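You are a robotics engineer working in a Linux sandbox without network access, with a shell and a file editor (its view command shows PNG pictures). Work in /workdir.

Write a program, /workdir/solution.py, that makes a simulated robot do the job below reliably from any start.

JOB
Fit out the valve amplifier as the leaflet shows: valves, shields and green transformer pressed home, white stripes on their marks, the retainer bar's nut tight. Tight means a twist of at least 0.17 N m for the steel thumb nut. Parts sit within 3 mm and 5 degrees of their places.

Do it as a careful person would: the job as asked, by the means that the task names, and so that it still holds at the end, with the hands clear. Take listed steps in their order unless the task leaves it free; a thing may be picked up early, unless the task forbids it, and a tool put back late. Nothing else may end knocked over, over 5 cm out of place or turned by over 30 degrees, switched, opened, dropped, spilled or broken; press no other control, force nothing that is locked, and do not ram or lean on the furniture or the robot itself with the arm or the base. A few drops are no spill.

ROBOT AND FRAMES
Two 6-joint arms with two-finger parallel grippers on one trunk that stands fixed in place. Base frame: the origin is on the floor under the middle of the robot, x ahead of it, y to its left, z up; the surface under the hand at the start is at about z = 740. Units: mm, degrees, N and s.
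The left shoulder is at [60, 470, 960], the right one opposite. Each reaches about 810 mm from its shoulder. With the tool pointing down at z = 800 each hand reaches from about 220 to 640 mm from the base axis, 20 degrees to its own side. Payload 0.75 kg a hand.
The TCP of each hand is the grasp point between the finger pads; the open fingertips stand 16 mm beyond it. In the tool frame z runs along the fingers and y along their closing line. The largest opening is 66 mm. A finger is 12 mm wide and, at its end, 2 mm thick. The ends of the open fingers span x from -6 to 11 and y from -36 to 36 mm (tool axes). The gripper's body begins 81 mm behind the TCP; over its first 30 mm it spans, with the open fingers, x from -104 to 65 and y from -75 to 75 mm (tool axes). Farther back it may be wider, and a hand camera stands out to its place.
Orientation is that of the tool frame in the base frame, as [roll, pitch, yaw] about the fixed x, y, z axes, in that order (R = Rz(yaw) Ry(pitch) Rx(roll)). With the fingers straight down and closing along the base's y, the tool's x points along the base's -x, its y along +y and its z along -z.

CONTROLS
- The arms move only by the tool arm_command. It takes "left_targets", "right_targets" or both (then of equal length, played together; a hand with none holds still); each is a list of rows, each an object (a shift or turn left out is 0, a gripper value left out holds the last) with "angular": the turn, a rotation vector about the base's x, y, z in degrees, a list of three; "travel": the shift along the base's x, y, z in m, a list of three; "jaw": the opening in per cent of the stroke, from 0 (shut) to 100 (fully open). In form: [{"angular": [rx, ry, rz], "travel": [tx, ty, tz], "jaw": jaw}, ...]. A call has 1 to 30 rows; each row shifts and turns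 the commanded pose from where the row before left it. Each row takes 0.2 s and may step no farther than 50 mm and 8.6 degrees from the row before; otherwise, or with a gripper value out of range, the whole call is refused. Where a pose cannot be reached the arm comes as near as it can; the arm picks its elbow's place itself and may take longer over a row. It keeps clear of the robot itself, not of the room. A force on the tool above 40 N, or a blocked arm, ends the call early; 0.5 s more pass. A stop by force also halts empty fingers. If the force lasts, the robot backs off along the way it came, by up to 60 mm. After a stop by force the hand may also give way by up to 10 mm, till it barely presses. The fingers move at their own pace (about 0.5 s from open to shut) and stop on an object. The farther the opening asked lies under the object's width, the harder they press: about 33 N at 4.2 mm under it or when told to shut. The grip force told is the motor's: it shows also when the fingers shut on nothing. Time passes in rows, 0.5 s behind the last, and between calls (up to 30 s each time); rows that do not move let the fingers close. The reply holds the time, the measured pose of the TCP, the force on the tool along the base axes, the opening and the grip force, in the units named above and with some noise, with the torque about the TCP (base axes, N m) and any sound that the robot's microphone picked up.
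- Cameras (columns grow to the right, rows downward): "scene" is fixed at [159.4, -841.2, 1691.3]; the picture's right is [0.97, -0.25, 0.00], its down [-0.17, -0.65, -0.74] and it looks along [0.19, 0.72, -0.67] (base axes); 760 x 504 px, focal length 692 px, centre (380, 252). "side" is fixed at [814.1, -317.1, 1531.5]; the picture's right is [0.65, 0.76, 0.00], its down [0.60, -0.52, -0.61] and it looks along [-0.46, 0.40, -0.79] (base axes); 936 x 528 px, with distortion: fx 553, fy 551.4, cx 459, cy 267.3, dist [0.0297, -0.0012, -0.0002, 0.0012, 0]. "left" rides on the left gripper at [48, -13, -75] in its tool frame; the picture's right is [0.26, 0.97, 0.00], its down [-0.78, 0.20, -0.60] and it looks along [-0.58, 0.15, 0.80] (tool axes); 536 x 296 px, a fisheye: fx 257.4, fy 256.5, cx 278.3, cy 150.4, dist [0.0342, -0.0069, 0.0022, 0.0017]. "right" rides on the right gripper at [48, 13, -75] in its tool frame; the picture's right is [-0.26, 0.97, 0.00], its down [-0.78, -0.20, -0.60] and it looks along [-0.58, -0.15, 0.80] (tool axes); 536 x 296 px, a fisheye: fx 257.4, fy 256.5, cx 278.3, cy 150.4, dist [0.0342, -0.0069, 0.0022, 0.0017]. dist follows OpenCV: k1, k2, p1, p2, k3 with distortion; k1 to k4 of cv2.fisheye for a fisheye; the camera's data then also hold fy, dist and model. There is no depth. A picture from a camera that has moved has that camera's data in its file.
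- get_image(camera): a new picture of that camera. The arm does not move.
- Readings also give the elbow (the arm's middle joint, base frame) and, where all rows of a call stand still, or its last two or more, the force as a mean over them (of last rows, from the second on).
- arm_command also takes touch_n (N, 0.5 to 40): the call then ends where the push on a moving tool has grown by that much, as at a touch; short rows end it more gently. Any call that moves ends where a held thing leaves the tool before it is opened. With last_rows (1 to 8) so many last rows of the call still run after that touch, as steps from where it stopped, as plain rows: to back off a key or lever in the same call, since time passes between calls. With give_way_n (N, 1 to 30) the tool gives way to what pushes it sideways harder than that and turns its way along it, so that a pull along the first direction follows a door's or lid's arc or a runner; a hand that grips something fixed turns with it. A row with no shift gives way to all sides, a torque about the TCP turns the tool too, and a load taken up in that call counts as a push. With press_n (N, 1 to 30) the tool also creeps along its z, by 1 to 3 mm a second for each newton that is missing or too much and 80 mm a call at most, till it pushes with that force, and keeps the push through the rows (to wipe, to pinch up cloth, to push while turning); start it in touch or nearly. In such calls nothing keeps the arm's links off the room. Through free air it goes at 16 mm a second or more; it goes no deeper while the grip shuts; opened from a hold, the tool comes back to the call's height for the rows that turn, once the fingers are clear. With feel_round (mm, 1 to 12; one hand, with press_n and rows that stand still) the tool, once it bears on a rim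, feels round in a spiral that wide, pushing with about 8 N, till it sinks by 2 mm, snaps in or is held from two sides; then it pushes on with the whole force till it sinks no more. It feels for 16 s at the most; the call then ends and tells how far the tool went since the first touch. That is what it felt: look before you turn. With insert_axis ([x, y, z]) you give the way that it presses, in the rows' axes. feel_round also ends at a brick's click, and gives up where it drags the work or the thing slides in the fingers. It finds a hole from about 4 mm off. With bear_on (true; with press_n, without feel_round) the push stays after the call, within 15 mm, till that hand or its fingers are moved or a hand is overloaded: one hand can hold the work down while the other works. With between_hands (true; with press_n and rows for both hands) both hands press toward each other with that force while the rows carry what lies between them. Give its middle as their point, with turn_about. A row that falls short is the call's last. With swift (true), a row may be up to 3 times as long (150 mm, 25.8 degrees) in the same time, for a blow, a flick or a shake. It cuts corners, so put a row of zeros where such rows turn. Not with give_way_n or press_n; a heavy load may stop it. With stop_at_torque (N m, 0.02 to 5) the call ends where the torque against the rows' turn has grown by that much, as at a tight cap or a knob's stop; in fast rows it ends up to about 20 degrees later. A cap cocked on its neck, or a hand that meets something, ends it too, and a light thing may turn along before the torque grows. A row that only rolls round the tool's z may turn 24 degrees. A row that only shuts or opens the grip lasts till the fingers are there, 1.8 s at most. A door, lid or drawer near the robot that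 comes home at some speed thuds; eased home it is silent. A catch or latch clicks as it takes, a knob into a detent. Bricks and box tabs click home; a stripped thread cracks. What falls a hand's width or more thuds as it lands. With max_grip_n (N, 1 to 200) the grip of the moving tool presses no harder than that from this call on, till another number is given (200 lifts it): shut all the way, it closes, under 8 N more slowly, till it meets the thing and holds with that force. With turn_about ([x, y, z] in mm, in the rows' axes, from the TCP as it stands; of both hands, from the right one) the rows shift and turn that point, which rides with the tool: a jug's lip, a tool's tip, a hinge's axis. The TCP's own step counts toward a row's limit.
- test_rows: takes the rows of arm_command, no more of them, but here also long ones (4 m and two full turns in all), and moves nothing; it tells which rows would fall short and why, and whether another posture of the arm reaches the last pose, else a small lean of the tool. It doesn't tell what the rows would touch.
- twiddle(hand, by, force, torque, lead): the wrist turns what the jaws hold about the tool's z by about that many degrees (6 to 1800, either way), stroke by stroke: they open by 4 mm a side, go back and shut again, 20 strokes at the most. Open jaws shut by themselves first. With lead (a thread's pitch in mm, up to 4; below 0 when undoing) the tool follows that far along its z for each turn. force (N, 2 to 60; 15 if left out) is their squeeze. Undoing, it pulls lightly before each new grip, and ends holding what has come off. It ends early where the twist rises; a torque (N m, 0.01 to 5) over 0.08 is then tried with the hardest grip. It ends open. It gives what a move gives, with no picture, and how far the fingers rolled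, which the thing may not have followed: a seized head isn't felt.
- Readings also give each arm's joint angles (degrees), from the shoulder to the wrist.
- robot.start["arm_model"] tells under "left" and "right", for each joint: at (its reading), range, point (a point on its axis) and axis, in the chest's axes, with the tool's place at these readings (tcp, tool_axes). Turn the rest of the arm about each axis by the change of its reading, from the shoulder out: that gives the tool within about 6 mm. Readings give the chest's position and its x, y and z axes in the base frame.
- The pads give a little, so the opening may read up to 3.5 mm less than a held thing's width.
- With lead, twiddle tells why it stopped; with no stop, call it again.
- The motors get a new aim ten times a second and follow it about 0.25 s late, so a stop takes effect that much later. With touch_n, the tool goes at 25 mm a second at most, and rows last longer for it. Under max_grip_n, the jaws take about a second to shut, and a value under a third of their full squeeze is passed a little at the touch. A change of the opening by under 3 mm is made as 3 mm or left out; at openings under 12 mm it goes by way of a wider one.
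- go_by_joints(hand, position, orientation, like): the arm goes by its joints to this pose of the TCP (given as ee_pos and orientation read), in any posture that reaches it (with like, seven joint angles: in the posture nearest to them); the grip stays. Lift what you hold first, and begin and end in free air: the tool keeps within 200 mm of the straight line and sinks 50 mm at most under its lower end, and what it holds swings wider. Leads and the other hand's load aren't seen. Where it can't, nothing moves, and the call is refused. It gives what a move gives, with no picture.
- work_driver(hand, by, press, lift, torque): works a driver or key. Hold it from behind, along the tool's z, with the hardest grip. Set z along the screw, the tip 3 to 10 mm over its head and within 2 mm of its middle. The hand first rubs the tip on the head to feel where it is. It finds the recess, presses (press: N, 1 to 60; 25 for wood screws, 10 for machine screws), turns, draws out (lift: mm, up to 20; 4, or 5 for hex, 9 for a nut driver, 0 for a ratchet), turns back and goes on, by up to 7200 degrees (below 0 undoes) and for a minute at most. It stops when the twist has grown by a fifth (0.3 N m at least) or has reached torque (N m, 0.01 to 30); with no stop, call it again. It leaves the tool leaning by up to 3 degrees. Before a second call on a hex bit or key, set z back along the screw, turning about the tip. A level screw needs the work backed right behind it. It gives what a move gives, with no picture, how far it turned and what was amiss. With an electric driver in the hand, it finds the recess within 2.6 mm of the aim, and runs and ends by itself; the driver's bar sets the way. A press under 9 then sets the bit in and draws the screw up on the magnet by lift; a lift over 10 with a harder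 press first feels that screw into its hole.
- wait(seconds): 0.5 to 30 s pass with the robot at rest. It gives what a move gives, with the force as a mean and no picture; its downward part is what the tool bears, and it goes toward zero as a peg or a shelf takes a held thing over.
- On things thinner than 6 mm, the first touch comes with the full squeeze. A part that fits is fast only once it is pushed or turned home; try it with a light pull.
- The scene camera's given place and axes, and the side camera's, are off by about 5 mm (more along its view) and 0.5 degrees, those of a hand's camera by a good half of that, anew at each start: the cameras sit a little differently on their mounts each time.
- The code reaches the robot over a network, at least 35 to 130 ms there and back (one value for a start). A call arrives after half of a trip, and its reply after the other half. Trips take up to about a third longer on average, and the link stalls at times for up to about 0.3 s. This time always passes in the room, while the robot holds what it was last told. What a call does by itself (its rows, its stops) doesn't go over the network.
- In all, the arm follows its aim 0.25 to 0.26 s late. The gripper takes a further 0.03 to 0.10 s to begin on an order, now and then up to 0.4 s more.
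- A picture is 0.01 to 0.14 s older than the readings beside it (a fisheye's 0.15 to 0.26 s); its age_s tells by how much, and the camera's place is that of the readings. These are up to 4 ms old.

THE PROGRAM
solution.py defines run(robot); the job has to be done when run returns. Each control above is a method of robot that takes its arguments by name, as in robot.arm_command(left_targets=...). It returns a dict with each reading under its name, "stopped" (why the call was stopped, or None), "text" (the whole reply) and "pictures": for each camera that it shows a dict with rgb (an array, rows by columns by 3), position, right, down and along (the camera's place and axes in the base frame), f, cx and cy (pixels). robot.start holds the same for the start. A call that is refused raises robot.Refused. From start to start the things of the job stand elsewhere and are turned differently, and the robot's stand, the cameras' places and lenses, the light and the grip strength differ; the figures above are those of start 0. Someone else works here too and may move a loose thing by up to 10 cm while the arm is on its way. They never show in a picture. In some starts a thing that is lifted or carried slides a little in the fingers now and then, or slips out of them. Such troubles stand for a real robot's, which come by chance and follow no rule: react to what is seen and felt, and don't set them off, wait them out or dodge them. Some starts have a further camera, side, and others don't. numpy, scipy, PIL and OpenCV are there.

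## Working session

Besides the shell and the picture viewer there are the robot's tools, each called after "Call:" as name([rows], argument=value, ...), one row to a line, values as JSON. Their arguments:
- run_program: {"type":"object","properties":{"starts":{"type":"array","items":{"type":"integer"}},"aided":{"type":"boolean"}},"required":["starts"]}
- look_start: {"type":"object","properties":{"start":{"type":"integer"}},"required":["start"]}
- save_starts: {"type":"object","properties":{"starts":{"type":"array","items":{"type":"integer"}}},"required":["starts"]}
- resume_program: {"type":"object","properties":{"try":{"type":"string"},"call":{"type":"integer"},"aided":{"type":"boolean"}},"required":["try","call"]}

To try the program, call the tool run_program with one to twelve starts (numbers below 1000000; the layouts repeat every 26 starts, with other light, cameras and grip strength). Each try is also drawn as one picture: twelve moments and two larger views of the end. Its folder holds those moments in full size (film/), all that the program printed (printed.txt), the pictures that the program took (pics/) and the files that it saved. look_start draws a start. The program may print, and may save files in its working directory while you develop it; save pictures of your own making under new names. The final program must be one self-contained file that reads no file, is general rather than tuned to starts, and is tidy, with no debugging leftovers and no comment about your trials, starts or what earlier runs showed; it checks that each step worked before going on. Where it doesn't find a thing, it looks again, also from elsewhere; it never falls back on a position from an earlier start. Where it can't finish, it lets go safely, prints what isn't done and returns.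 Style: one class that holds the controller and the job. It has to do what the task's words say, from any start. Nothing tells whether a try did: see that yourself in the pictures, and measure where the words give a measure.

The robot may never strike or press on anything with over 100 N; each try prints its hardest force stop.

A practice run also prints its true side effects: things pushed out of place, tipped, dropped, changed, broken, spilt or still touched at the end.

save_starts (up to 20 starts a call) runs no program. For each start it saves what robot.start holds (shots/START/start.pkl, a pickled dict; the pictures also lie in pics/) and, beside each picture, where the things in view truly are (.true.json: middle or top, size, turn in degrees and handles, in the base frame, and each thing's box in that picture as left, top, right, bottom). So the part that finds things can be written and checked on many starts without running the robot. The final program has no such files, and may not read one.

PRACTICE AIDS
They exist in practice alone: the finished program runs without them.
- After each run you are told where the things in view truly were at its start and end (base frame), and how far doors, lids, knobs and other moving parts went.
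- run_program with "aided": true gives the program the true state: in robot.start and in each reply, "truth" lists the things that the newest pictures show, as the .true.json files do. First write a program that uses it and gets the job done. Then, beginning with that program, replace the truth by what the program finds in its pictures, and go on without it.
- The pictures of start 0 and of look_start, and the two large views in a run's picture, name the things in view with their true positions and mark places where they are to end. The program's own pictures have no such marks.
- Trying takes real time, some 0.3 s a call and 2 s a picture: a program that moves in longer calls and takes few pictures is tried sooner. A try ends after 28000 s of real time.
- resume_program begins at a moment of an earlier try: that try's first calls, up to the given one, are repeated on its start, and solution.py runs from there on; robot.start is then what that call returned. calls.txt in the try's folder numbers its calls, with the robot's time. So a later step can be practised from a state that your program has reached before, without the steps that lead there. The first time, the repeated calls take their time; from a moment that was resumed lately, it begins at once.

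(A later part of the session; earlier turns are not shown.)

```bash
cd /workdir; cat src/35_parts.py src/40_survey.py
```

```text
    # ---------------------------------------------------------------- finding the parts

    @staticmethod
    def outline(kind, eye):
        """For each piece of a thing seen from `eye`: outline points, the ways along and out, and which are exposed."""
        ahead = unit(LOOKS[kind][0][0].mean(0) - eye)
        aside = unit(np.cross(ahead, (0.01, 0.02, 1.0)))
        basis = np.column_stack([aside, np.cross(ahead, aside)])

        def flat(points):
            return (100.0 * (points - eye) @ basis / ((points - eye) @ ahead)[:, None]).astype(np.float32)

        hulls = [points[cv2.convexHull(flat(points), returnPoints=False)[:, 0]] for points, *_ in LOOKS[kind]]
        edges = []
        for hull, (_, name, count, _) in zip(hulls, LOOKS[kind]):
            loop = np.vstack([hull, hull[:1]])
            run = np.append(0.0, np.cumsum(np.linalg.norm(np.diff(flat(loop), axis=0), axis=1)))
            stops = (np.arange(count) + 0.5) * run[-1] / count
            points = np.column_stack([np.interp(stops, run, column) for column in loop.T])
            along = unit(np.diff(loop, axis=0))[np.searchsorted(run, stops) - 1]
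            across = unit(np.cross(along, points - eye))
            across *= np.sign(np.sum(across * (points - hull.mean(0)), axis=1))[:, None]
            exposed = np.full(count, np.ptp(hull[:, 2]) > 0.1 or unit(eye - hull.mean(0))[2] > 0.25)
            for other, look in zip(hulls, LOOKS[kind]):
                if other is not hull and look[1] == name != "any":
                    exposed &= [cv2.pointPolygonTest(flat(other), spot, True) < 0.0 for spot in flat(points + 1.5 * across).tolist()]
            edges.append((points, along, across, exposed))
        return edges

    def showing(self, views, point):
        """The views that have a point near enough and within their open area."""
        return [view for view in views if np.linalg.norm(view.place - point) < 480.0 and self.sample(self.layer(view, "open"), self.project(view, point[None]))[0] > 0.99]

    def consensus(self, views, name, points, share=0.5):
        """A quantile of what the views show of a layer at each point; infinite where none sees it."""
        values = np.full((len(views),) + points.shape[:-1], np.inf, np.float32)
        for row, view in zip(values, views):
            pixels = self.project(view, points)
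            seen = (self.sample(self.layer(view, "open"), pixels) > 0.99) & (np.linalg.norm(points - view.place, axis=-1) < 480.0)
            row[seen] = self.sample(self.layer(view, name), pixels[seen])
        values.sort(0)
        ranks = np.rint(share * np.maximum(np.isfinite(values).sum(0) - 1, 0)).astype(int)
        return np.take_along_axis(values, ranks[None], 0)[0]

    def match(self, views, kind, feet, frames, grain, solids):
        """How clearly the outline of a thing shows in the views at each of these poses."""
        middle = UP * np.vstack([look[0] for look in LOOKS[kind]])[:, 2].max() / 2
        slopes = np.arange(-85.0, 90.0, 10.0) if kind not in ("bar", "rack") else np.full(18, 89.0)
        if kind not in self.outlines:
            self.outlines[kind] = [self.outline(kind, middle + 300.0 * spin(1, -slope)[:, 0]) for slope in slopes]
        middles = feet + frames @ middle
        total, weight = np.zeros(len(feet)), np.full(len(feet), 0.5)
        for view in views:
            far = np.linalg.norm(middles - view.place, axis=1)
            seen = np.flatnonzero((self.sample(self.layer(view, "open"), self.project(view, middles)) > 0.99) & (far < 480.0))
            seen = seen[self.in_sight(view.place, middles[seen], solids)]
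            eyes = unit(np.einsum("ni,nij->nj", view.place - middles[seen], frames[seen]))
            bins = np.minimum(np.degrees(np.arcsin(eyes[:, 2])) // 10 + 9, 17).astype(int)
            facing = frames[seen] @ spin(2, bearing(eyes) * (slopes[0] < 0))
            score, count = np.zeros(len(seen)), np.zeros(len(seen))
            for index, (_, name, _, _) in enumerate(LOOKS[kind]):
                points, _, across, exposed = (np.array(column)[:, ::2] for column in zip(*(edges[index] for edges in self.outlines[kind])))
                pairs = np.concatenate([points - grain * across, points + grain * across], 1)[bins]
                pixels = self.project(view, feet[seen, None] + pairs @ np.swapaxes(facing, 1, 2))
                inside, outside = np.split(self.sample(self.layer(view, name.lstrip("-")), pixels), 2, 1)
                step = np.linalg.norm(inside - outside, axis=2) - 0.05 if name == "any" else (inside - outside) * (-1 if name[0] == "-" else 1)
                usable = exposed[bins] & np.logical_and(*np.split(self.sample(self.layer(view, "open"), pixels) > 0.99, 2, 1))
                score += np.sum(np.clip(step / 0.3, -1.0, 1.0) * usable, axis=1)
                count += usable.sum(1)
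            trust = (300.0 / far[seen]) ** 2 / 25.0
            total[seen] += trust * score
            weight[seen] += trust * count
        return total / weight

    def fit(self, views, kind, foot, frame, spread, reaches=(5, 3, 2), pivot=0.0, solids=None, basis=np.eye(3)):
        """Fits a thing's pose to its edges, from a guess that may be off by `spread` (shifts along a basis, turns about a pivot)."""
        centre, pieces = foot + frame @ (pivot * UP if np.ndim(pivot) == 0 else pivot), np.eye(len(LOOKS[kind]))

        def posed(values):
            turn = twist(basis @ values[3:6])
            return centre + basis @ values[:3] + turn @ (foot - centre), turn @ frame

        values, spread = np.zeros(6 + len(pieces)), np.append(spread, np.full(len(pieces), 0.5))
        for reach in reaches:
            place, axes = posed(values)
            tracks, swells, expected = [], [], 0
            for view in views:
                scale = view.focal[0] / np.linalg.norm(place + axes @ LOOKS[kind][0][0].mean(0) - view.place)
                for (points, along, across, exposed), (_, name, _, slack), piece in zip(self.outline(kind, (view.place - place) @ axes), LOOKS[kind], pieces):
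                    spots, weight = place + points @ axes.T, 1.0 / np.hypot(1.0, 2.0 * slack * scale)
                    found, normals, clear, shown = self.trace(view, spots, (along @ axes.T, across @ axes.T), name, 0.035, reach + round(slack * scale))
                    if solids is not None:
                        exposed = exposed & self.in_sight(view.place, spots, solids)
                    if kind in STRIPES:
                        exposed = exposed & ((np.abs(bearing(points)) > 40.0) | (np.abs(along[:, 2]) < 0.7))
                    use = clear & exposed
                    expected += np.sum(shown & exposed)
                    tracks.append((view, points[use], found[use], weight * normals[use]))
                    swells.append(np.tile(weight * scale * piece, (use.sum(), 1)))
            swells = np.vstack(swells)
            values, _, misses = self.adjust(lambda values: self.edge_misses(tracks, *posed(values)) + swells @ values[6:],
                                            values, 0.0 * values, spread / 2.0, 0.25 * reach, 2)
        foot, frame = posed(values)
        return Record(foot=foot, frame=frame, share=np.sum(np.abs(misses) < 1.0) / max(expected, 20), change=values)

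    @staticmethod
    def grid(xs, ys, height):
        return np.stack([*np.meshgrid(xs, ys, indexing="ij"), np.full((len(xs), len(ys)), height)], -1)

    def find_bench(self, views):
        """Finds the bay between the two tapes, the bench's front edge and the foot of the leaflet."""
        xs, ys = np.arange(200.0, 800.0, 3.0), self.amp[0][1] + np.arange(-480.0, 400.0, 2.0)
        light = np.minimum(self.consensus(views, "light", self.grid(xs, ys, TABLE)), 2.0)
        ridge = np.clip(light - np.maximum(np.roll(light, 6, 1), np.roll(light, -6, 1)), 0.0, 0.2)[(xs > 290) & (xs < 650)].mean(0)
        pairs = np.interp(ys - BAY_HALF, ys, ridge) + np.interp(ys + BAY_HALF, ys, ridge)
        self.middle = ys[np.argmax(pairs * (np.abs(ys - self.amp[0][1]) < 170.0))]
        bay = light[:, np.abs(ys - self.middle) < 170.0]
        self.front = xs[np.argmax(np.mean(np.abs(bay - 1.0) < 0.22, axis=1) > 0.5)]
        paper = (np.mean(bay > 1.15, axis=1) > 0.3) & (xs > 600.0)
        self.back = xs[paper.argmax()] - 4.0 if paper.any() else 740.0

    def home_in(self, views, kind, foot, frame, step, count, solids):
        """The best match among the poses a few steps aside of this one."""
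        tell, steps = TELLTALES[kind][0], step * np.arange(-count, count + 1.0)
        turns = np.arange(-15.0, 16.0, 5.0) if frame[2, 2] < 0.7 else np.arange(-4.0, 5.0, 2.0) if kind == "bar" else np.zeros(1)
        frames = np.tile(spin(2, turns) @ frame, (len(steps) ** 2, 1, 1))
        feet = np.repeat(self.grid(steps, steps, 0.0).reshape(-1, 3), len(turns), axis=0) + foot + tell * (frame[:, 2] - frames[:, :, 2])
        best = self.match(views, kind, feet, frames, max(step, 2.0), solids).argmax()
        return feet[best], frames[best]

    def refine(self, views, kind, foot, frame, step, count, spread, reaches, solids):
        """A thing's pose and score from a guess that may be some steps off; one that lies is also tried end for end."""
        guesses, fits = [(foot, frame)], []
        if count and frame[2, 2] < 0.7:
            guesses.append((foot + (SHAPES[kind].height + 5.0) * frame[:, 2], spin(2, 180.0) @ frame))
        for guess in guesses:
            fit = self.fit(views, kind, *(self.home_in(views, kind, *guess, step, count, solids) if count else guess), spread, reaches, TELLTALES[kind][0], solids)
            fit.score = self.match(views, kind, fit.foot[None], fit.frame[None], 2.0 if len(views) > 2 else 1.5, solids)[0] + fit.share / 2
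            fits.append(fit)
        return max(fits, key=lambda fit: fit.score)

    def new_part(self, kind, foot, frame, score):
        part = Record(kind=kind, score=score, seat=None, home=None, others=None, doubt=np.inf, looked=np.zeros(360), moves=0, misses=0, tried=[], turned=0.0)
        part.foot, part.frame, part.inside, part.gripped = foot, frame, (foot, frame), (foot, frame)
        part.solid = self.solid_of(kind, foot, frame) if kind in SHAPES else None
        return part

    def candidates(self, views, kind, xs, ys, lying, solids):
        """The best few poses of a kind of thing over a patch of the bench, standing or lying."""
        tell, name, least, grain = TELLTALES[kind]
        if lying:
            levels, frames = [TABLE + SHAPES[kind].radius], spin(2, np.arange(0.0, 360.0, 20.0)) @ spin(1, 90.0)
        else:
            levels = [TABLE + tell + lift for lift in {"bar": [12.0], "shield": [0.0], "nut": [0.0], "rack": [0.0]}.get(kind, [0.0, 12.5])]
            frames = spin(2, np.arange(0.0, 180.0, 6.0) if kind in ("bar", "rack") else np.zeros(1))
        step = grain * (1.5 if lying else 1.0)
        cells = np.array([self.grid(np.arange(*xs, step), np.arange(*ys, step), level) for level in levels])
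        values = np.nan_to_num(self.consensus(views, name.lstrip("-"), cells), posinf=float(name[0] == "-"))
        if name[0] == "-":
            values = np.minimum(ndimage.grey_closing(values, (1, 13, 13)), 1.0 if kind in ("small", "large") else 1.3) - values
        elif kind in ("bar", "rack"):
            values = ndimage.uniform_filter(values, (1, 7, 7))
        cells = cells[(values > least) & (np.minimum(self.distance(cells, solids), self.beside(cells)) > (6.0 if lying else 0.0))]
        frames = np.tile(frames, (len(cells), 1, 1))
        cells = np.repeat(cells, len(frames) // max(len(cells), 1), axis=0)
        feet = cells - tell * frames[:, :, 2]
        scores, found = self.match(views, kind, feet, frames, grain, solids), []
        while len(found) < 3 + 2 * COUNTS.get(kind, 0) and scores.max(initial=0.0) > 0.12:
            best = scores.argmax()
            scores[np.hypot(*(cells - cells[best]).T[:2]) < 6.0 * grain] = 0.0
            how = (4, (3, 3, 2, 2, 2, 5), (2, 2)) if lying else (2, (8, 8, 8, 0.2, 0.2, 8), (3, 2))
            fit = self.refine(self.showing(views, cells[best]), kind, feet[best], frames[best], step / 2.5, *how, solids)
            found.append(self.new_part(kind, fit.foot, fit.frame, fit.score))
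        return found

    def find_parts(self, views, xs, ys):
        """Adds the parts that are still unaccounted for, as far as they show on this patch of the bench."""
        for kind in ("bar", "green", "large", "shield", "small", "nut"):
            missing = COUNTS[kind] - sum(part.kind == kind for part in self.parts)
            if not missing:
                continue
            solids = self.solids()
            found = self.candidates(views, kind, xs, ys, False, solids)
            if kind == "small" or kind in ("green", "large") and sum(part.score > 0.9 for part in found) < missing:
                found += self.candidates(views, kind, xs, ys, True, solids)
            for part in sorted(found, key=lambda part: -part.score):
                axis = part.foot + np.linspace(0.45, 0.9, 5)[:, None] * SHAPES[kind].height * part.frame[:, 2]
                apart = self.distance(axis, self.solids()).min() > min(SHAPES[kind].radius, 12.0) - (8.0 if self.lies(part) else 4.0)
                if missing and apart and part.score > (0.7 if kind == "nut" else 0.55):
                    self.parts.append(part)
                    missing -= 1
            for view in views:
                view.layers = {name: view.layers[name] for name in ("open", "grey") if name in view.layers}

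    def find_fixtures(self, views):
        """Finds the rack, and how high the things of the neighbouring bays stand."""
        racks = self.candidates(views, "rack", (self.front + 50.0, self.back - 50.0), (self.middle - 220.0, self.middle + 220.0), False, self.amp_solids())
        for rack in sorted((rack for rack in racks if rack.score > 0.55), key=lambda rack: -rack.score)[:1]:
            self.fixtures.append(np.array([*rack.foot[:2], bearing(rack.frame[:, 0]), 105.0, 55.0, 0.0, TABLE + 22.0]))
        xs, ys, zs = (FIELD_LOW[axis] + FIELD_STEP * np.arange(FIELD_SIZE[axis]) for axis in range(3))
        beside = np.abs(np.abs(ys - self.middle) - BAY_HALF - 110.0) < 90.0
        taken = np.zeros(FIELD_SIZE, bool)
        taken[:, beside, 0] = ((xs > self.front + 10.0) & (xs < self.back))[:, None]
        for level in np.flatnonzero(zs < TABLE + 110.0)[1:]:
            cells = self.grid(xs, ys[beside], zs[level])[taken[:, beside, level - 1]]
            stays = np.zeros(taken[:, beside, level].shape, bool)
            stays[taken[:, beside, level - 1]] = self.consensus(views, "vivid", cells, 0.2) > 0.3
            taken[:, beside, level] = ndimage.binary_opening(stays, np.ones((3, 3)))
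        taken[..., 0] = False
        self.field = (ndimage.distance_transform_edt(~taken) * FIELD_STEP - FIELD_STEP / 2).astype(np.float32)

    def beside(self, points):
        """From each point to the things of the neighbouring bays."""
        cells = np.clip(np.rint((points - FIELD_LOW) / FIELD_STEP), 0, np.array(FIELD_SIZE) - 1).astype(np.int16)
        return self.field[cells[..., 0], cells[..., 1], cells[..., 2]]

    def stripe_signs(self, views, kind, foot, frame, solids=()):
        """For each degree round a keyed part's own axes: how much it looks like the stripe, and how well it is seen."""
        angles = np.arange(360.0)
        total, weight = np.zeros(360), np.zeros(360)
        for view in views:
            for radii, heights, flank, square in STRIPES[kind]:
                points = foot + (np.array(radii)[..., None] * compass(angles)[:, None] + np.array(heights)[..., None] * UP) @ frame.T
                normals = (compass(angles) if np.ndim(heights) else np.tile(UP, (360, 1))) @ frame.T
                pixels, middles = self.project(view, points), points.mean(1)
                facing = np.sum(normals * unit((view.place - middles) @ (np.eye(3) - np.ndim(heights) * np.outer(frame[:, 2], frame[:, 2]))), axis=1)
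                shade = self.sample(self.layer(view, "white" if kind == "large" else "green"), pixels) * (1.0 if kind == "large" else -1.0)
                inside = ndimage.uniform_filter1d(shade, 7, axis=0, mode="wrap")
                ridge = np.quantile(inside - np.maximum(np.roll(shade, flank, 0), np.roll(shade, -flank, 0)), 0.35, axis=1)
                width = np.linalg.norm(np.roll(pixels, 6, 0) - np.roll(pixels, -6, 0), axis=2).mean(1)
                seen = (self.sample(self.layer(view, "open"), pixels).min(1) > 0.99) & (facing > square) & self.in_sight(view.place, middles, solids)
                trust = seen * np.clip(width / 6.0 - 0.25, 0.0, 1.0) * np.clip(np.linalg.norm(pixels[:, 0] - pixels[:, -1], axis=1) / 12.0, 0.0, 1.0)
                total += trust * np.clip(ridge, -0.05, 0.3)
                weight += trust
        return total, weight

    # ---------------------------------------------------------------- the survey

    def park(self, arm):
        self.follow(arm, self.swing(arm, self.joints_for(arm, np.array([370.0, -430.0 * arm.sign, 1080.0]), attitude(0.0, 10.0))))

    def viewpoint(self, arm, target, heading, lean, distance, off=20.0):
        """Joint angles from which the camera has the target above the fingers, leaning no more than needed."""
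        outward = bearing(target - arm.shoulder)
        for share in np.linspace(0.0, 1.0, 21):
            axes = attitude(heading + share * wrap(outward - heading), lean + share * (45.0 - lean))
            place = target - axes @ (distance * spin(1, -off)[:, 2] + (48.0, 0.0, -75.0))
            place[2] = max(place[2], 950.0)
            if self.inverse(arm, place, axes)[1] < 565.0:
                return self.joints_for(arm, place, axes)
        return None

    def visit(self, arm, target, *how):
        joints = self.viewpoint(arm, np.array(target, float), *how)
        if joints is None:
            return []
        self.follow(arm, self.swing(arm, joints), rest=2)
        return [self.look(arm)]

    def sweep(self, arm, turn=0.0):
        """Views of this arm's half of the bench."""
        views = []
        for row, (y, heading) in enumerate(((215.0, 15.0), (90.0, 40.0), (-35.0, 20.0))):
            for x in (290.0, 400.0, 510.0, 630.0)[::-1 if row % 2 else 1]:
                views += self.visit(arm, (x, -y * arm.sign, TABLE), (heading + turn) * arm.sign, -12.0, 310.0)
        return views

    def circle_round(self, arm, target):
        """Views of one place from four sides."""
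        outward, views = bearing(target - arm.shoulder), []
        for turn, lean, distance in ((55, -10, 270), (15, 35, 240), (-35, 25, 250), (-60, -10, 270)):
            views += self.visit(arm, target, outward - turn * arm.sign, lean, distance, 24.0)
        return views

    def survey(self):
        """Looks the bench over with both hands, finds the amplifier and calibrates the arms on it."""
        views = []
        self.park(self.arms["right"])
        for arm in self.arms.values():
            own = self.sweep(arm)
            for view in own[::4]:
                self.sight_fingers(view)
            self.amp = self.search_amp(own)
            own += self.circle_round(arm, self.amp[0])
            self.park(arm)
            for view in own:
                self.place_view(view)
                guess = self.search_amp([view], bearing(self.amp[1][:, 0]) + np.arange(-8.0, 9.0, 4.0))
                sighting = self.sight_amp([view], guess, (10, 3), (6, 3, 2, 1.5))
                if sighting.share > 0.75 and sighting.count > 100 and np.linalg.norm(sighting.amp[0] - self.amp[0]) < 45:
                    self.add_sighting(sighting)
                view.layers.clear()
            views += own
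        if not self.sightings:
            raise Trouble("the amplifier was not found")
        self.calibrate()
        self.calibrate()
        for view in views:
            self.place_view(view)
        return views

    def follow_amp(self, views):
        """Finds the amplifier again, in case it has been moved, and with it the parts that sit in it."""
        views = sorted(views, key=lambda view: np.linalg.norm(self.project(view, self.amp[0]) - (view.centre[0], 90.0)))[:10]
        best = max((self.sight_amp(views, guess, (10, 3), (7, 4, 2, 1.5)) for guess in (self.amp, self.search_amp(views))), key=lambda found: found.share)
        if best.share > 0.45 and np.linalg.norm(best.amp[0] - self.amp[0]) + np.linalg.norm(untwist(best.amp[1] @ self.amp[1].T)) > 4.0:
            old, self.amp = self.amp, (np.append(best.amp[0][:2], DECK), spin(2, bearing(best.amp[1][:, 0])))
            turn = self.amp[1] @ old[1].T
            for part in self.parts:
                if part.seat:
                    self.put_at(part, self.amp[0] + turn @ (part.foot - old[0]), turn @ part.frame)

    def find_loose(self, views):
        """Adds the missing parts that these views show, and reads their stripes; a part that stands high may hide the nut."""
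        known = len(self.parts)
        self.find_parts(views, (self.front + 5.0, self.back - 10.0), (self.middle - 290.0, self.middle + 290.0))
        for part in self.parts[known:]:
            self.read_stripe(part, self.showing(views, part.foot + TELLTALES[part.kind][0] * part.frame[:, 2]), self.solids(part))
        for part in sorted(self.loose(), key=lambda part: -part.foot[2]):
            perched = part.kind != "bar" and not self.lies(part) and part.foot[2] > TABLE + 9.0 and self.distance(part.foot[None], self.fixtures)[0] > 0.0
            if perched and not any(other.kind == "nut" for other in self.parts):
                self.parts.append(self.new_part("nut", np.append(part.foot[:2], TABLE), np.eye(3), 0.0))

    def look_again(self):
        """Looks the bench over anew, each time from other sides, for what has moved or is missing."""
        views, self.rounds = [], self.rounds + 1
        for arm in self.arms.values():
            self.retire(arm)
        for arm in (arm for arm in self.arms.values() if not arm.holds):
            self.set_jaw(arm, STROKE)
            views += self.sweep(arm, (0.0, -25.0, 25.0)[self.rounds % 3])
            for place in self.lost:
                views += self.circle_round(arm, np.append(place[:2], TABLE + 20.0))
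            self.park(arm)
        self.lost = []
        self.follow_amp(views)
        for part in self.loose():
            near = self.showing(views, part.foot + TELLTALES[part.kind][0] * part.frame[:, 2])
            if all(part is not arm.holds for arm in self.arms.values()) and len(near) > 2 and not self.confirm(part, near, 3):
                self.parts = [other for other in self.parts if other is not part]
        self.find_loose(views)
```

```bash
cd /workdir; cat src/50_plan.py src/60_grasp.py
```

```text
    # ---------------------------------------------------------------- keeping clear

    @staticmethod
    def finger_cloud(gap):
        """Points on the outline of both fingers in the tool frame."""
        points = []
        for z in (16, 11, 5, -2, -10, -19, -28, -37, -46, -56, -66):
            x0, x1, y0, y1 = (np.interp(-z, -FINGER_SECTIONS[:, 0], column) for column in FINGER_SECTIONS.T[1:])
            points += [(x, gap / 2 + y, z) for x in np.linspace(x0, x1, int((x1 - x0) / 11) + 2) for y in (y0, y1)]
        return np.vstack([points, np.array(points) * (1, -1, 1)])

    @staticmethod
    def body_cloud():
        """Points on the faces of the hand's body in the tool frame."""
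        points = []
        for box in HAND_BOXES:
            low, high = np.array(box[::2], float), np.array(box[1::2], float)
            grid = np.stack(np.meshgrid(*(np.linspace(a, b, int((b - a) / 21) + 2) for a, b in zip(low, high))), -1).reshape(-1, 3)
            points.append(grid[np.any((grid == low) | (grid == high), axis=1)])
        return np.vstack(points)

    def solids(self, *without):
        """All that stands on the bench, as rows for `distance`."""
        rows = [part.solid for part in self.parts if not any(part is other for other in without)]
        return np.vstack([self.amp_solids(), *self.fixtures, *rows])

    def room(self, points, solids):
        """Free room round each point: to the solids, the bench, the beam before it and the leaflets behind it."""
        behind = (self.back + 0.4 * (points[..., 2] - TABLE) - points[..., 0]) / 1.08
        beam = np.maximum(points[..., 0] - BEAM_FRONT, points[..., 2] - BEAM_TOP)
        room = np.minimum(np.minimum(points[..., 2] - TABLE + 6.0, np.minimum(behind, beam)), np.minimum(self.beside(points), 40.0))
        low = points[..., 2] < solids[:, 6].max() + 40.0
        if low.any():
            spots = points[low]
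            gaps = np.maximum(np.maximum(spots[:, :2].min(0) - solids[:, :2], solids[:, :2] - spots[:, :2].max(0)), 0.0)
            near = np.linalg.norm(gaps, axis=1) - np.hypot(solids[:, 3], solids[:, 4]) - solids[:, 5] < 40.0
            room[low] = np.minimum(room[low], self.distance(spots, solids[near]))
        return room

    def clearance(self, arm, places, axes, gap, solids, load=None):
        """Least free room of the fingers, a load, the hand and the forearm at each of these poses."""
        fingers = self.finger_cloud(gap)
        cloud = np.vstack([fingers, np.zeros((0, 3)) if load is None else load, self.body])
        margins = np.where(np.arange(len(cloud)) < len(cloud) - len(self.body), 0.0, 6.0)
        room = self.room((places[..., None, :] + cloud @ np.swapaxes(axes, -1, -2)).astype(np.float32), solids) - margins
        wrist = places - axes[..., 2] * HAND
        forearm = wrist[..., None, :] + unit(arm.shoulder + 330.0 * UP - wrist)[..., None, :] * np.array([[20.0], [50.0], [85.0]])
        return np.minimum(room.min(-1), self.room(forearm - 32.0 * UP, solids).min(-1) - 15.0)

    def path_clearance(self, arm, path):
        """Clearance along a path of joint angles, with what the hand holds."""
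        path = np.array([arm.joints, *path])
        fine = [a + (b - a) * share for a, b in zip(path, path[1:]) for share in (0.34, 0.67, 1.0)]
        places, axes = (np.array(column) for column in zip(*(self.tool_pose(arm, joints) for joints in [path[0], *fine])))
        return self.clearance(arm, places, axes, arm.gap, self.solids(arm.holds), arm.holds and arm.holds.cloud)

    def raised(self, arm, joints, height, stretch=580.0):
        """The same attitude with the tool no lower than this, drawn toward the shoulder as far as the reach asks."""
        place, axes = self.tool_pose(arm, joints)
        place = place + UP * max(height - place[2], 0.0)
        stretch = max(stretch, self.inverse(arm, *self.tool_pose(arm, joints))[1] + 0.5)
        while self.inverse(arm, place, axes)[1] > stretch:
            place = place + 2.0 * unit((arm.shoulder - place) * (1, 1, 0))
        return place, axes

    def travel(self, arm, goal, rest=0):
        """Goes to these joint angles by the lowest way that keeps clear."""
        for other in self.arms.values():
            if other is not arm and -other.sign * self.tool_pose(other)[0][1] < 400.0:
                self.retire(other)
        best = (-np.inf, None)
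        for height in (0.0, 860.0, 900.0, 935.0, 970.0, 1010.0, 1050.0):
            rise = self.straight(arm, *self.raised(arm, arm.joints, height), 30.0)
            fall = self.straight(arm, *self.raised(arm, goal, height), 30.0, goal)[::-1] + [goal]
            path = rise + self.swing(arm, fall[0], rise[-1]) + fall[1:]
            path = [joints for before, joints in zip([arm.joints] + path, path) if np.abs(joints - before).max() > 1e-3] or [goal]
            room = self.path_clearance(arm, path)
            steps = np.arange(len(room))
            wanted = np.minimum(np.minimum(room[0] - 1.0 + 0.6 * steps, room[-1] - 1.0 + 0.6 * steps[::-1]), 16.0)
            best = max(best, (np.min(room - wanted), path), key=lambda entry: entry[0])
            if best[0] >= 0.0:
                break
        if best[0] < -10.0:
            raise Trouble(f"the {arm.side} arm finds no free way")
        self.follow(arm, best[1], rest=rest)

    def retire(self, arm):
        self.move(arm, *self.raised(arm, arm.joints, 1000.0), 35.0)
        self.park(arm)

    # ---------------------------------------------------------------- choosing grips

    @staticmethod
    def solid_of(kind, foot, frame):
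        shape = SHAPES[kind]
        middle = foot + frame[:, 2] * shape.height / 2
        if kind == "bar":
            return np.array([*middle[:2], bearing(frame[:, 0]), BAR_HALF, shape.radius, 0.0, middle[2] + 4 + BAR_HALF * abs(frame[2, 0])])
        slant = np.hypot(*frame[:2, 2])
        top = middle[2] + abs(frame[2, 2]) * shape.height / 2 + slant * shape.radius
        return np.array([*middle[:2], bearing(frame[:, 2]), slant * max(shape.height - 1.4 * shape.radius, 0.0) / 2, 0.0, shape.radius, top])

    @staticmethod
    def cloud_of(kind):
        """Points on a part's surface in its own frame."""
        shape = SHAPES[kind]
        if kind == "bar":
            return np.array([(x, y, 0.0) for x in np.linspace(-BAR_HALF, BAR_HALF, 9) for y in (-shape.radius, 0.0, shape.radius)])
        return np.vstack([shape.radius * compass(np.arange(0.0, 360.0, 45.0)) + z * UP for z in np.linspace(0.0, shape.height, 5)])

    def rate(self, arm, kind, foot, frame, places, axes, solids):
        """How well tool poses suit for holding a part where it stands: mm of free room, less some drawbacks."""
        joints, stretch = self.inverse(arm, places, axes)
        stretch = np.maximum(stretch, self.inverse(arm, places + 60.0 * UP, axes)[1] - 4.0)
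        usable = (stretch < 599.0) & (joints[..., 4] > 9.0) & (axes[..., 2, 2] < -0.2) & (np.abs(axes[..., 2, 1]) < 0.7)
        joints = joints - arm.error[:6]
        usable &= np.all((joints > JOINT_LOW) & (joints < JOINT_HIGH), axis=-1)
        merit = np.full(usable.shape, -99.0)
        if usable.any():
            room = self.clearance(arm, places[usable], axes[usable], 2.0 * SHAPES[kind].radius + OPENING, solids)
            body = places[usable][:, None] + self.body @ np.swapaxes(axes[usable], -1, -2)
            room = np.minimum(room, self.distance(body.astype(np.float32), [self.solid_of(kind, foot, frame)]).min(-1) - 3.0)
            merit[usable] = np.minimum(room, 9.0 + 0.1 * room)
        merit -= 0.1 * np.maximum(stretch - 570.0, 0.0) + 0.3 * np.maximum(joints[..., 1] - 62.0, 0.0) + 0.1 * np.maximum(28.0 - joints[..., 4], 0.0)
        return merit - 0.01 * np.maximum(np.abs(joints[..., 5]) - 90.0, 0.0) - 6.0 * np.abs(axes[..., 2, 1])

    def grip_tables(self, kind, foot, frame, solids, depth=None):
        """For each arm the tool poses round a part, by grip, lean and turn, and how well each one suits."""
        shape = SHAPES[kind]
        turned = frame @ spin(2, np.arange(0.0, 360.0, 180.0 if kind == "bar" else TURN_STEP))
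        spots = np.array([(along, 0.0, height) for along, height in shape.grips])
        axes = np.broadcast_to(turned @ attitude(0.0, LEANS)[:, None], (len(spots), len(LEANS), len(turned), 3, 3))
        places = foot + np.einsum("tij,gj->gti", turned, spots)[:, None] - axes @ (PAD[0], 0.0, depth or shape.depth)
        unseen = np.maximum((spots[:, 2:] - 5.0) * np.sin(np.radians(LEANS)) - 34.0, 0.0)
        drawback = (np.interp(LEANS, (-90.0, -60.0, -5.0, 15.0, 40.0, 75.0), (3.0, 4.0, 0.4, 0.0, 0.5, 2.6)) + 0.12 * unseen + 0.5 * np.arange(len(spots))[:, None])[..., None]
        return [Record(arm=arm, places=places, axes=axes, merit=self.rate(arm, kind, foot, frame, places, axes, solids) - drawback)
                for arm in self.arms.values()]

    @staticmethod
    def lies(part):
        return part.frame[2, 2] < 0.7

    def depth_for(self, part):
        """How far along the fingers a part is taken: a thin one that lies needs the very tips."""
        return 10.5 if part.kind == "small" and self.lies(part) else SHAPES[part.kind].depth

    def tables_of(self, part, solids=None):
        """The grips on a part where it is; those that were tried in vain count less."""
        tables = self.grip_tables(part.kind, part.foot, part.frame, self.solids(part) if solids is None else solids, self.depth_for(part))
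        for table in tables:
            for arm, axes in part.tried:
                table.merit -= 2.0 * (arm is table.arm) * (np.sum(table.axes * axes, axis=(-1, -2)) > 2.8)
        return tables

    @staticmethod
    def with_leeway(merit):
        """The merit of poses from which the hand also has to go round the part."""
        near, far = (ndimage.minimum_filter1d(np.maximum(merit, floor), size, mode="wrap") for floor, size in ((-6.0, 5), (0.0, 11)))
        return np.minimum(merit, 0.75 * near + 0.25 * far + 1.0)

    def best_move(self, part, sources, targets, turning=False):
        """The best grip with which one hand can both take a part and put it, with its stripe nearest to the mark."""
        moves = []
        for source, target in zip(sources, targets):
            taking, putting = source.merit[..., None], (self.with_leeway(target.merit) if turning else target.merit)[..., None, :]
            merit = 0.9 * np.minimum(taking, putting) + 0.1 * np.maximum(taking, putting)
            if turning and np.isfinite(part.doubt):
                turns = np.arange(0.0, 360.0, TURN_STEP)
                merit = merit - 0.012 * np.abs(wrap(turns[:, None] - turns))
            index = np.unravel_index(merit.argmax(), merit.shape)
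            moves.append(Record(part=part, merit=merit[index], arm=source.arm, place=source.places[index[:3]], axes=source.axes[index[:3]], aside=None))
        return max(moves, key=lambda move: move.merit)

    def grip_in_place(self, part):
        tables = self.tables_of(part)
        for table in tables if part.kind in TURNED else ():
            table.merit = self.with_leeway(table.merit)
        return self.best_move(part, tables, tables)

    def free_spots(self, part, count, shunned=()):
        """Some places on the bench, apart from each other, that are clear and easy to reach."""
        cells = self.grid(np.arange(self.front + 35.0, 560.0, 10.0), self.middle + np.arange(-190.0, 191.0, 10.0), TABLE).reshape(-1, 3)
        size = BAR_HALF if part.kind == "bar" else SHAPES[part.kind].radius
        room = np.minimum(self.distance(cells + 5.0 * UP, [*self.solids(), *shunned]), self.beside(cells + 12.0 * UP)) - size
        far = np.max([np.linalg.norm((cells - arm.shoulder)[:, :2], axis=1) for arm in self.arms.values()], axis=0)
        score, spots = np.where(room > 14.0, np.minimum(room, 45.0) - 0.12 * np.maximum(far - 560.0, 0.0), -np.inf), []
        while len(spots) < count and np.isfinite(score.max()):
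            spots.append(cells[score.argmax()])
            score[np.linalg.norm(cells - spots[-1], axis=1) < 70.0] = -np.inf
        return spots

    @staticmethod
    def resting_poses(kind, spot, lying=False):
        """The ways in which a part can stand or lie on a spot of the bench."""
        if lying:
            frames = spin(2, np.arange(0.0, 360.0, 45.0)) @ spin(1, 90.0)
            return [(spot + SHAPES[kind].radius * UP - SHAPES[kind].height / 2 * frame[:, 2], frame) for frame in frames]
        return [(spot, frame) for frame in spin(2, np.arange(0.0, 180.0 if kind == "bar" else 1.0, 30.0))]

    def move_aside(self, part, sources, targets=None, more=(), shunned=()):
        """The best move of a part to a free spot from which it can go on; one that cannot be stood up yet is laid down better."""
        solids, depth, best = np.vstack([self.solids(part), *more]), self.depth_for(part), Record(part=part, merit=-99.0, aside=None)
        spots, upright = self.free_spots(part, 6, shunned), []
        for lying in (False, True):
            if lying and (best.merit > 2.0 or not self.lies(part)):
                break
            across = np.where(np.abs(np.abs(LEANS) - 90.0) < 12.0, 0.5, -99.0)[:, None]
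            goals = [Record(merit=np.maximum(np.max([table.merit for table in tables], axis=0), across)) for tables in zip(*upright)] if lying else targets
            for pose in (pose for spot in spots for pose in self.resting_poses(part.kind, spot, lying)):
                arrivals = self.grip_tables(part.kind, *pose, solids, depth)
                tables = self.grip_tables(part.kind, *pose, solids) if self.lies(part) and not lying else arrivals
                move = self.best_move(part, sources, arrivals)
                onward = self.best_move(part, tables, goals or tables, part.kind in TURNED and targets is not None and not lying).merit
                move.merit, move.aside = 0.9 * min(move.merit, onward) + 0.1 * max(move.merit, onward) - lying, pose
                best = max(best, move, key=lambda move: move.merit)
                upright += [] if lying else [arrivals]
        return best

    def home_pose(self, kind, spot, amp=None):
        """Foot and axes of a part at home, its stripe along the first axis."""
        amp = amp or self.amp
        return self.on_amp(*spot, SHAPES[kind].home, amp), amp[1] @ spin(2, -90.0 * (kind in STRIPES))

    def home_solid(self, kind, spot):
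        return self.solid_of(kind, *self.home_pose(kind, spot))

    def in_order(self, steps, before=()):
        """Sorts steps so that each leaves the hands room for the later ones."""
        def ease(step):
            solids = np.vstack([self.amp_solids(), *(self.home_solid(*other) for other in [*before, *steps] if other != step)])
            merits = [table.merit for table in self.grip_tables(step[0], *self.home_pose(*step), solids)]
            return max((self.with_leeway(merit) if step[0] in TURNED else merit).max() for merit in merits)

        steps, order = list(steps), []
        while steps:
            order.insert(0, max(steps, key=ease))
            steps.remove(order[0])
        return order

    def loose(self, kind=None):
        return [part for part in self.parts if part.seat is None and kind in (None, part.kind)]

    def move_toward(self, part, spot, sources):
        """The best move of a part to its place, or to a spot on the way where it gets a better grip."""
        pose, solids = self.home_pose(part.kind, spot), self.solids(part)
        move = self.best_move(part, sources, self.grip_tables(part.kind, *pose, solids, self.depth_for(part)), part.kind in TURNED)
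        if move.merit < 5.0 and part.moves < 4:
            aside = self.move_aside(part, sources, self.grip_tables(part.kind, *pose, solids))
            move = aside if aside.merit > move.merit + 1.5 else move
        return move

    def make_room(self, move, plan, seen=()):
        """A move, or first that of a loose part that is in its way; `plan` gives the move from a part's grips."""
        part = move.part
        others = [other for other in self.loose() if not any(other is known for known in (part, *seen))]
        blockers = [other for other in others if np.hypot(*(other.foot - part.foot)[:2]) < 15.0 and other.foot[2] > part.foot[2] + 5.0]
        shunned, least = [], -99.0
        if not blockers and move.merit < 2.0:
            free = plan(self.tables_of(part, self.solids(part, *others)))
            if free.merit > move.merit + 1.5:
                hand = free.place + np.vstack([self.finger_cloud(2.0 * SHAPES[part.kind].radius + OPENING), self.body]) @ free.axes.T
                blockers, least = [other for other in self.by_distance(hand, others, 14.0) if other.moves < 3], max(move.merit, -6.0)
                shunned = [(*(free.place - 70.0 * free.axes[:, 2])[:2], 0.0, 0.0, 0.0, 75.0, DECK)]
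        for other in blockers:
            def away(sources, other=other):
                return self.move_aside(other, sources, shunned=shunned)

            first = away(self.tables_of(other))
            first = first if seen else self.make_room(first, away, [part])
            if first.merit > least:
                return first
        return move

    def rescue(self, part, filled):
        """The move aside of a part that would be hard to get at once a place is filled, if that helps."""
        fixed = self.solids(*self.loose())
        later = max(table.merit.max() for table in self.tables_of(part, np.vstack([fixed, filled])))
        if later > 4.0 or later > max(table.merit.max() for table in self.tables_of(part, fixed)) - 0.3:
            return None

        def away(sources):
            return self.move_aside(part, sources, more=[filled])

        move = self.make_room(away(self.tables_of(part)), away)
        return move if move.merit > max(later - 2.0, -6.0) else None

    def next_move(self, kind, spot):
        """What to carry next toward filling a place: the part itself, or something that has to be set aside first."""
        for part in self.parts:
            if part.kind == kind and part.seat == spot:
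                shield = self.cover_of(part)
                return self.move_aside(shield, self.tables_of(shield)) if shield else self.grip_in_place(part)
        if not self.loose(kind):
            raise Trouble("it is not to be seen")
        options = [self.move_toward(part, spot, self.tables_of(part)) for part in self.loose(kind)]
        best = max(options, key=lambda move: min(move.merit, 6.0) + 0.01 * move.part.foot[0] - 1.5 * bool(move.aside) - 0.7 * move.part.misses)
        move = self.make_room(best, lambda sources: self.move_toward(best.part, spot, sources))
        others = [part for part in self.loose() if part is not move.part and part.moves < 2 and not move.aside]
        return next(filter(None, (self.rescue(part, self.home_solid(kind, spot)) for part in others)), move)
```

```bash
cd /workdir; cat src/70_handle.py
```

```text
    # ---------------------------------------------------------------- taking, holding and letting go

    def put_at(self, part, foot, frame):
        part.foot, part.frame, part.solid = foot, frame, self.solid_of(part.kind, foot, frame)

    @staticmethod
    def hand_for(part, foot, frame):
        """The tool pose that puts a held part at this pose."""
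        axes = frame @ part.inside[1].T
        return foot - axes @ part.inside[0], axes

    def held_pose(self, arm, inside=None):
        place, axes = self.tool_pose(arm)
        foot, frame = inside or arm.holds.inside
        return place + axes @ foot, axes @ frame

    def hold_as(self, arm, foot, frame):
        """Notes where the held part is in the hand."""
        part, (place, axes) = arm.holds, self.tool_pose(arm)
        part.inside = ((foot - place) @ axes, axes.T @ frame)
        part.cloud = part.inside[0] + self.cloud_of(part.kind) @ part.inside[1].T

    def past_load(self, view):
        """The view with the held part blanked out."""
        mask = self.open_area(view)
        if view.arm.holds:
            corners = self.project(view, view.arm.holds.cloud, self.mounted(view.arm, view.mount))
            hull = cv2.convexHull(np.rint(np.clip(corners, -2000, 2000)).astype(np.int32))
            cv2.polylines(cv2.fillConvexPoly(mask, hull, 0.0), [hull], True, 0.0, 9)
        return Record(**{**vars(view), "layers": {**view.layers, "open": mask}})

    def best_view(self, arm, places, axes, worth, points, solids):
        """Of some tool poses, the clear one that shows most of these points and is worth most besides."""
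        view, camera = self.past_load(Record(**{**vars(arm.view), "gap": arm.gap})), self.mounted(arm)
        seen = self.sample(cv2.erode(view.layers["open"], np.ones((13, 13)), borderValue=0), self.project(view, (points - places[:, None]) @ axes, camera))
        joints, stretch = self.inverse(arm, places, axes)
        worth = worth - 9.0 * ((stretch > 599.0) | (joints[:, 4] < 9.0) | np.any((joints < JOINT_LOW) | (joints > JOINT_HIGH), axis=1))
        best = np.argsort(-np.minimum(seen.mean(1), 0.95) - worth)[:1500]
        eyes = np.repeat(places[best] + axes[best] @ camera[0], len(points), axis=0)
        seen[best] *= self.in_sight(eyes, np.tile(points, (len(best), 1)), solids).reshape(len(best), -1)
        score = np.minimum(seen.mean(1), 0.95) + worth
        best = best[np.argsort(-score[best])[:200]]
        room = self.clearance(arm, places[best], axes[best], arm.gap, self.solids(arm.holds), arm.holds and arm.holds.cloud)
        score = score[best] - 0.05 * np.maximum(10.0 - room, 0.0)
        best = best[score.argmax()]
        return Record(arm=arm, score=score.max(), joints=self.joints_for(arm, places[best], axes[best]))

    def vantage(self, arm, place, axes, points, solids):
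        """Joint angles near a tool pose, and no lower, from which the camera sees most of these points."""
        ways = np.meshgrid(np.arange(-30.0, 151.0, 15.0), np.arange(-60.0, 61.0, 20.0), np.arange(0.0, 61.0, 20.0), np.arange(0.0, 37.0, 12.0))
        ways = np.stack(ways, -1).reshape(-1, 4)
        places, axes = place + ways[:, :3] @ spin(2, bearing(axes[:, 1]) + 90.0).T, axes @ spin(1, ways[:, 3])
        return self.best_view(arm, places, axes, -np.linalg.norm(ways * (1, 1, 1, 2.5), axis=1) / 500.0, points, solids).joints

    def lookout(self, part):
        """The best view, for either hand, of the side of a fitted part on which its mark lies."""
        foot, frame = self.home_pose(part.kind, part.seat)
        ways = np.meshgrid(np.arange(-60.0, 61.0, 15.0), np.arange(33.0, 70.0, 9.0), (130.0, 165.0, 200.0), np.arange(0.0, 360.0, 22.5), np.arange(-15.0, 61.0, 15.0))
        turn, rise, far, heading, lean = (way.ravel() for way in ways)
        stripe = np.outer(STRIPES[part.kind][0][1], UP) + (17.0, 0.0, 0.0)
        points = foot + np.vstack([stripe, stripe, rings((24.0, 30.0), (24.0, 60.0))[::8], rings((45.0, 12.0))[::8]]) @ frame.T
        eyes, axes = foot + 35.0 * UP + far[:, None] * (frame @ spin(2, turn) @ spin(1, -rise))[..., 0], attitude(heading, lean)
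        worth = 0.5 * np.cos(np.radians(turn)) - far / 700.0 - np.abs(lean - 20.0) / 600.0 - rise / 300.0
        views = [self.best_view(arm, eyes - axes @ self.mounted(arm)[0], axes, worth - np.linalg.norm(eyes - self.spot(arm), axis=1) / 3000.0, points, self.solids(part))
                 for arm in self.arms.values() if not arm.holds]
        return max(views, key=lambda view: view.score)

    def confirm(self, part, views, steps):
        """Corrects the pose of a loose part by close views; tells whether it shows there."""
        solids, foot, lying = self.solids(part), part.foot, self.lies(part)
        if steps:
            level = SHAPES[part.kind].radius - TELLTALES[part.kind][0] * part.frame[2, 2] if lying else 12.0 * (foot[2] > TABLE + 6.0)
            foot = np.append(foot[:2], TABLE + level)
        depth = 0.5 if steps else 2.0
        spread = (4, 4, depth, 2, 2, 6) if lying else (5, 5, depth, 0.5, 0.5, 5 if part.kind == "bar" else 0.01)
        fit = self.refine(views, part.kind, foot, part.frame, 1.5, steps, spread, (6, 3, 2), solids[solids[:, 6] > TABLE + 20.0])
        part.score = fit.score
        if part.score > 0.45:
            self.put_at(part, fit.foot, fit.frame)
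        return part.score > 0.45

    def forget(self, part, place):
        self.parts = [other for other in self.parts if other is not part]
        self.lost.append(place)

    def locate(self, part, views):
        """Corrects the pose of a part that is about to be taken; a seated one goes with the amplifier."""
        axis = part.frame[:, 2]
        if part.seat:
            self.sight_again(views)
            self.put_at(part, np.append(self.on_amp(*part.seat, DECK, views[0].arm.amp)[:2], part.foot[2]), part.frame)
        elif not self.confirm(part, views, 5 * (len(views) == 1)) and len(views) == 1:
            self.forget(part, part.foot)
            raise Trouble(f"a {NAMES[part.kind]} is not where it was")
        elif axis @ part.frame[:, 2] < 0.0:
            raise Trouble(f"a {NAMES[part.kind]} lies the other way round")

    def take(self, move):
        """Finds a part again from close by and grips it."""
        part, arm, move.part.merit = move.part, move.arm, move.merit
        part.inside = part.planned = ((part.foot - move.place) @ move.axes, move.axes.T @ part.frame)
        self.set_jaw(arm, self.opening_for(arm, part, move.place, move.axes), 1)
        points = part.foot + self.cloud_of(part.kind) @ part.frame.T
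        self.travel(arm, self.vantage(arm, np.append(move.place[:2], part.solid[6] + 28.0), move.axes, points, self.solids(part)), rest=2)
        views, arm.amp = [self.look(arm)], self.amp
        self.locate(part, views)
        self.reach_for(arm, part)
        views.append(self.look(arm))
        self.locate(part, views)
        self.read_stripe(part, views, self.solids(part))
        self.clasp(arm, part)
        self.pops = []

    def lift(self, arm):
        """Lifts the held part off whatever it stands on or in."""
        part = arm.holds
        height = self.tool_pose(arm)[0][2] + (70.0 if part.seat and part.kind == "shield" else 35.0)
        part.seat = None
        self.move(arm, *self.raised(arm, arm.joints, height, 602.0), 10.0, rest=1)
        part.home, part.others, self.pops = None, None, []
        self.inspect(arm)

    def reach_for(self, arm, part):
        """Brings the open fingers down on both sides of a part."""
        pad = np.array([PAD[0], 0.0, self.depth_for(part)])
        place, axes = self.hand_for(part, part.foot, part.frame)
        above = self.raised(arm, self.joints_for(arm, place, axes), part.solid[6] + 28.0, 602.0)[0]
        self.travel(arm, self.joints_for(arm, above, axes), rest=1)
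        self.settle(arm, pad, above + axes @ pad, 2.0, 8.0)
        if not self.lower(arm, pad, place + axes @ pad, axes):
            raise Trouble(f"the fingers met something over a {NAMES[part.kind]}")
        self.settle(arm, pad, place + axes @ pad, 1.5, 2.5)

    def clasp(self, arm, part):
        """Shuts the fingers on a part, which they bring into the middle and square to themselves."""
        place, axes = self.hand_for(part, part.foot, part.frame)
        self.settle(arm, PAD, place + axes @ PAD)
        self.set_jaw(arm, 0.0)
        if abs(arm.gap - 2.0 * SHAPES[part.kind].radius + 1.0) > 3.5:
            if arm.gap < 5.0 and not part.seat:
                self.forget(part, part.foot)
            self.set_jaw(arm, 2.0 * SHAPES[part.kind].radius + OPENING + 3.0)
            raise Trouble(f"the fingers did not close on the {NAMES[part.kind]}")
        place, axes = self.tool_pose(arm)
        across = axes[:, 1] @ part.frame * ((0, 1, 0) if part.kind == "bar" else (1, 1, 0))
        turn = twist(np.degrees(np.cross(part.frame @ unit(across), axes[:, 1])))
        foot = place + turn @ (part.foot - place)
        arm.holds = part
        self.hold_as(arm, foot - ((foot - place) @ axes[:, 1]) * axes[:, 1], turn @ part.frame)
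        part.gripped = part.inside

    def inspect(self, arm, carried=True):
        """Looks at the held part and corrects how it sits in the fingers, also after a slip."""
        part, view = arm.holds, self.look(arm)
        if arm.gap < 2.0 * SHAPES[part.kind].radius - 9.0:
            arm.holds = None
            self.forget(part, view.tool[0])
            raise Trouble(f"the {NAMES[part.kind]} slipped out of the fingers")
        foot, frame = self.held_pose(arm, part.gripped)
        basis = np.column_stack([np.cross(view.tool[1][:, 1], frame[:, 2]), view.tool[1][:, 1], frame[:, 2]])
        pad = view.tool[0] + view.tool[1] @ PAD
        spread = (1.0, 1.0, 1.5, 1.5, 3.0, 1.5) if part.kind == "bar" else (0.5, 1.5, 1.5, 1.5, 0.3, 0.01)
        fit = self.fit([view], part.kind, foot, frame, spread, (5, 3, 2), (pad - foot) @ frame, None, basis)
        if carried:
            slips = np.stack(np.meshgrid(np.arange(-6.0, 6.1, 1.5), np.arange(-15.0, 6.1, 1.5), np.arange(-18.0, 18.1, 3.0)), -1).reshape(-1, 3)
            turns = basis @ spin(1, slips[:, 2]) @ basis.T
            feet, frames = pad + turns @ (foot - pad) + slips[:, :2] @ basis[:, ::2].T, turns @ frame
            size = np.linalg.norm(slips * (4.0, 1.0, 0.5 if part.kind == "bar" else 2.5), axis=1)
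            best = np.argmax(self.match([view], part.kind, feet, frames, 1.5, ()) - 0.008 * size)
            slid = self.fit([view], part.kind, feet[best], frames[best], spread, (5, 3, 2), (pad - foot) @ frame, None, basis)
            if slid.share > max(fit.share + 0.18, 0.5):
                self.hold_as(arm, slid.foot, slid.frame)
                part.gripped, fit = part.inside, slid
        if fit.share > 0.4:
            self.hold_as(arm, fit.foot, fit.frame)
        self.put_at(part, *self.held_pose(arm))
        return view

    def read_stripe(self, part, views, solids=()):
        """Turns a keyed part's first axis toward its stripe as the views show it; the more squarely seen, the more it counts."""
        if part.kind not in STRIPES:
            return
        total, weight = self.stripe_signs(views, part.kind, part.foot, part.frame, solids)
        score = ndimage.gaussian_filter1d(total / (weight + 0.5), 2.0, mode="wrap")
        near = score.argmax() + np.arange(-10, 11)
        if score.max() < 0.04 or weight[near % 360].min() < 0.3:
            part.looked += ndimage.minimum_filter1d(weight, 21, mode="wrap")
            part.doubt = np.inf if part.looked[0] > 1.5 and part.doubt > 3.0 else part.doubt
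            return
        angle = wrap(np.average(near, weights=np.maximum(score[near % 360] - 0.5 * score.max(), 0.0)))
        eye = (views[-1].place - part.foot) @ part.frame
        doubt = np.hypot(0.9, 5.0 * np.sin(np.radians(bearing(eye) - angle))) + 3.0 * (len(views) > 2)
        share = 1.0 if abs(angle) > 12.0 else 1.0 / (1.0 + (doubt / part.doubt) ** 2)
        turn = spin(2, share * angle)
        part.frame, part.looked = part.frame @ turn, np.zeros(360)
        part.doubt = doubt if abs(angle) > 12.0 else min(doubt, part.doubt)
        part.inside, part.gripped = ((foot, frame @ turn) for foot, frame in (part.inside, part.gripped))

    def best_turn(self, arm, foot, frame, free=True):
        """Axes for the held part at a place that suit the hand: any turn of `frame`, the nearer the better for a stripe."""
        part = arm.holds
        turns = np.arange(-180.0, 180.0, 180.0 if part.kind == "bar" else TURN_STEP)
        frames = frame @ spin(2, turns)
        places, axes = self.hand_for(part, foot, frames)
        merit = self.rate(arm, part.kind, foot, frame, places, axes, self.solids(part))
        if part.kind in TURNED and not free:
            merit = self.with_leeway(merit) - 0.012 * np.abs(turns) * np.isfinite(part.doubt)
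        return frames[merit.argmax()], merit.max()

    def opening_for(self, arm, part, place, axes):
        """How wide the fingers may open round a part at this tool pose."""
        gaps, solids = np.minimum(2.0 * SHAPES[part.kind].radius + np.arange(8.0, 25.0, 2.0), STROKE), self.solids(part)
        rooms = [self.room(place + self.finger_cloud(gap) @ axes.T, solids).min() for gap in gaps]
        return gaps[np.argmax(np.minimum(rooms, (gaps - gaps[0]) / 2.0 + 4.0) + 0.01 * gaps)]

    def release(self, arm):
        """Opens the fingers without a jerk and lifts them clear of the part."""
        part = arm.holds
        self.relax(arm, 0.8)
        self.set_jaw(arm, self.opening_for(arm, part, *self.tool_pose(arm)), 2)
        arm.holds = None
        self.rise(arm, part.solid[6] + 30.0)

    def rise(self, arm, height):
        self.move(arm, *self.raised(arm, arm.joints, height, 602.0), 10.0)

    def set_down(self, arm, spot, frame):
        """Puts the held part on the bench."""
        part = arm.holds
        frame, merit = self.best_turn(arm, spot, frame)
        self.travel(arm, self.joints_for(arm, *self.hand_for(part, spot + 22.0 * UP, frame)), rest=2)
        self.inspect(arm)
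        self.move(arm, *self.hand_for(part, spot + 7.0 * UP, frame), 6.0, rest=2)
        self.touch_down(arm, part.inside[0], spot - 12.0 * UP)
        foot = self.held_pose(arm)[0]
        self.put_at(part, np.append(foot[:2], np.clip(foot[2], spot[2] - 3.0, spot[2] + 3.0)), frame)
        part.moves, part.tried, part.doubt = part.moves + 1, [], np.hypot(part.doubt, 2.0)
        self.release(arm)

    def put_away(self, arm):
        """Puts the held part on the free spot that suits the hand best."""
        part = arm.holds
        poses = [pose for spot in self.free_spots(part, 8) for lying in {False, self.lies(part)} for pose in self.resting_poses(part.kind, spot, lying)]
        if not poses:
            raise Trouble("there is no free spot on the bench")
        self.set_down(arm, *max(poses, key=lambda pose: self.best_turn(arm, *pose)[1] + 6.0 * pose[1][2, 2]))
```

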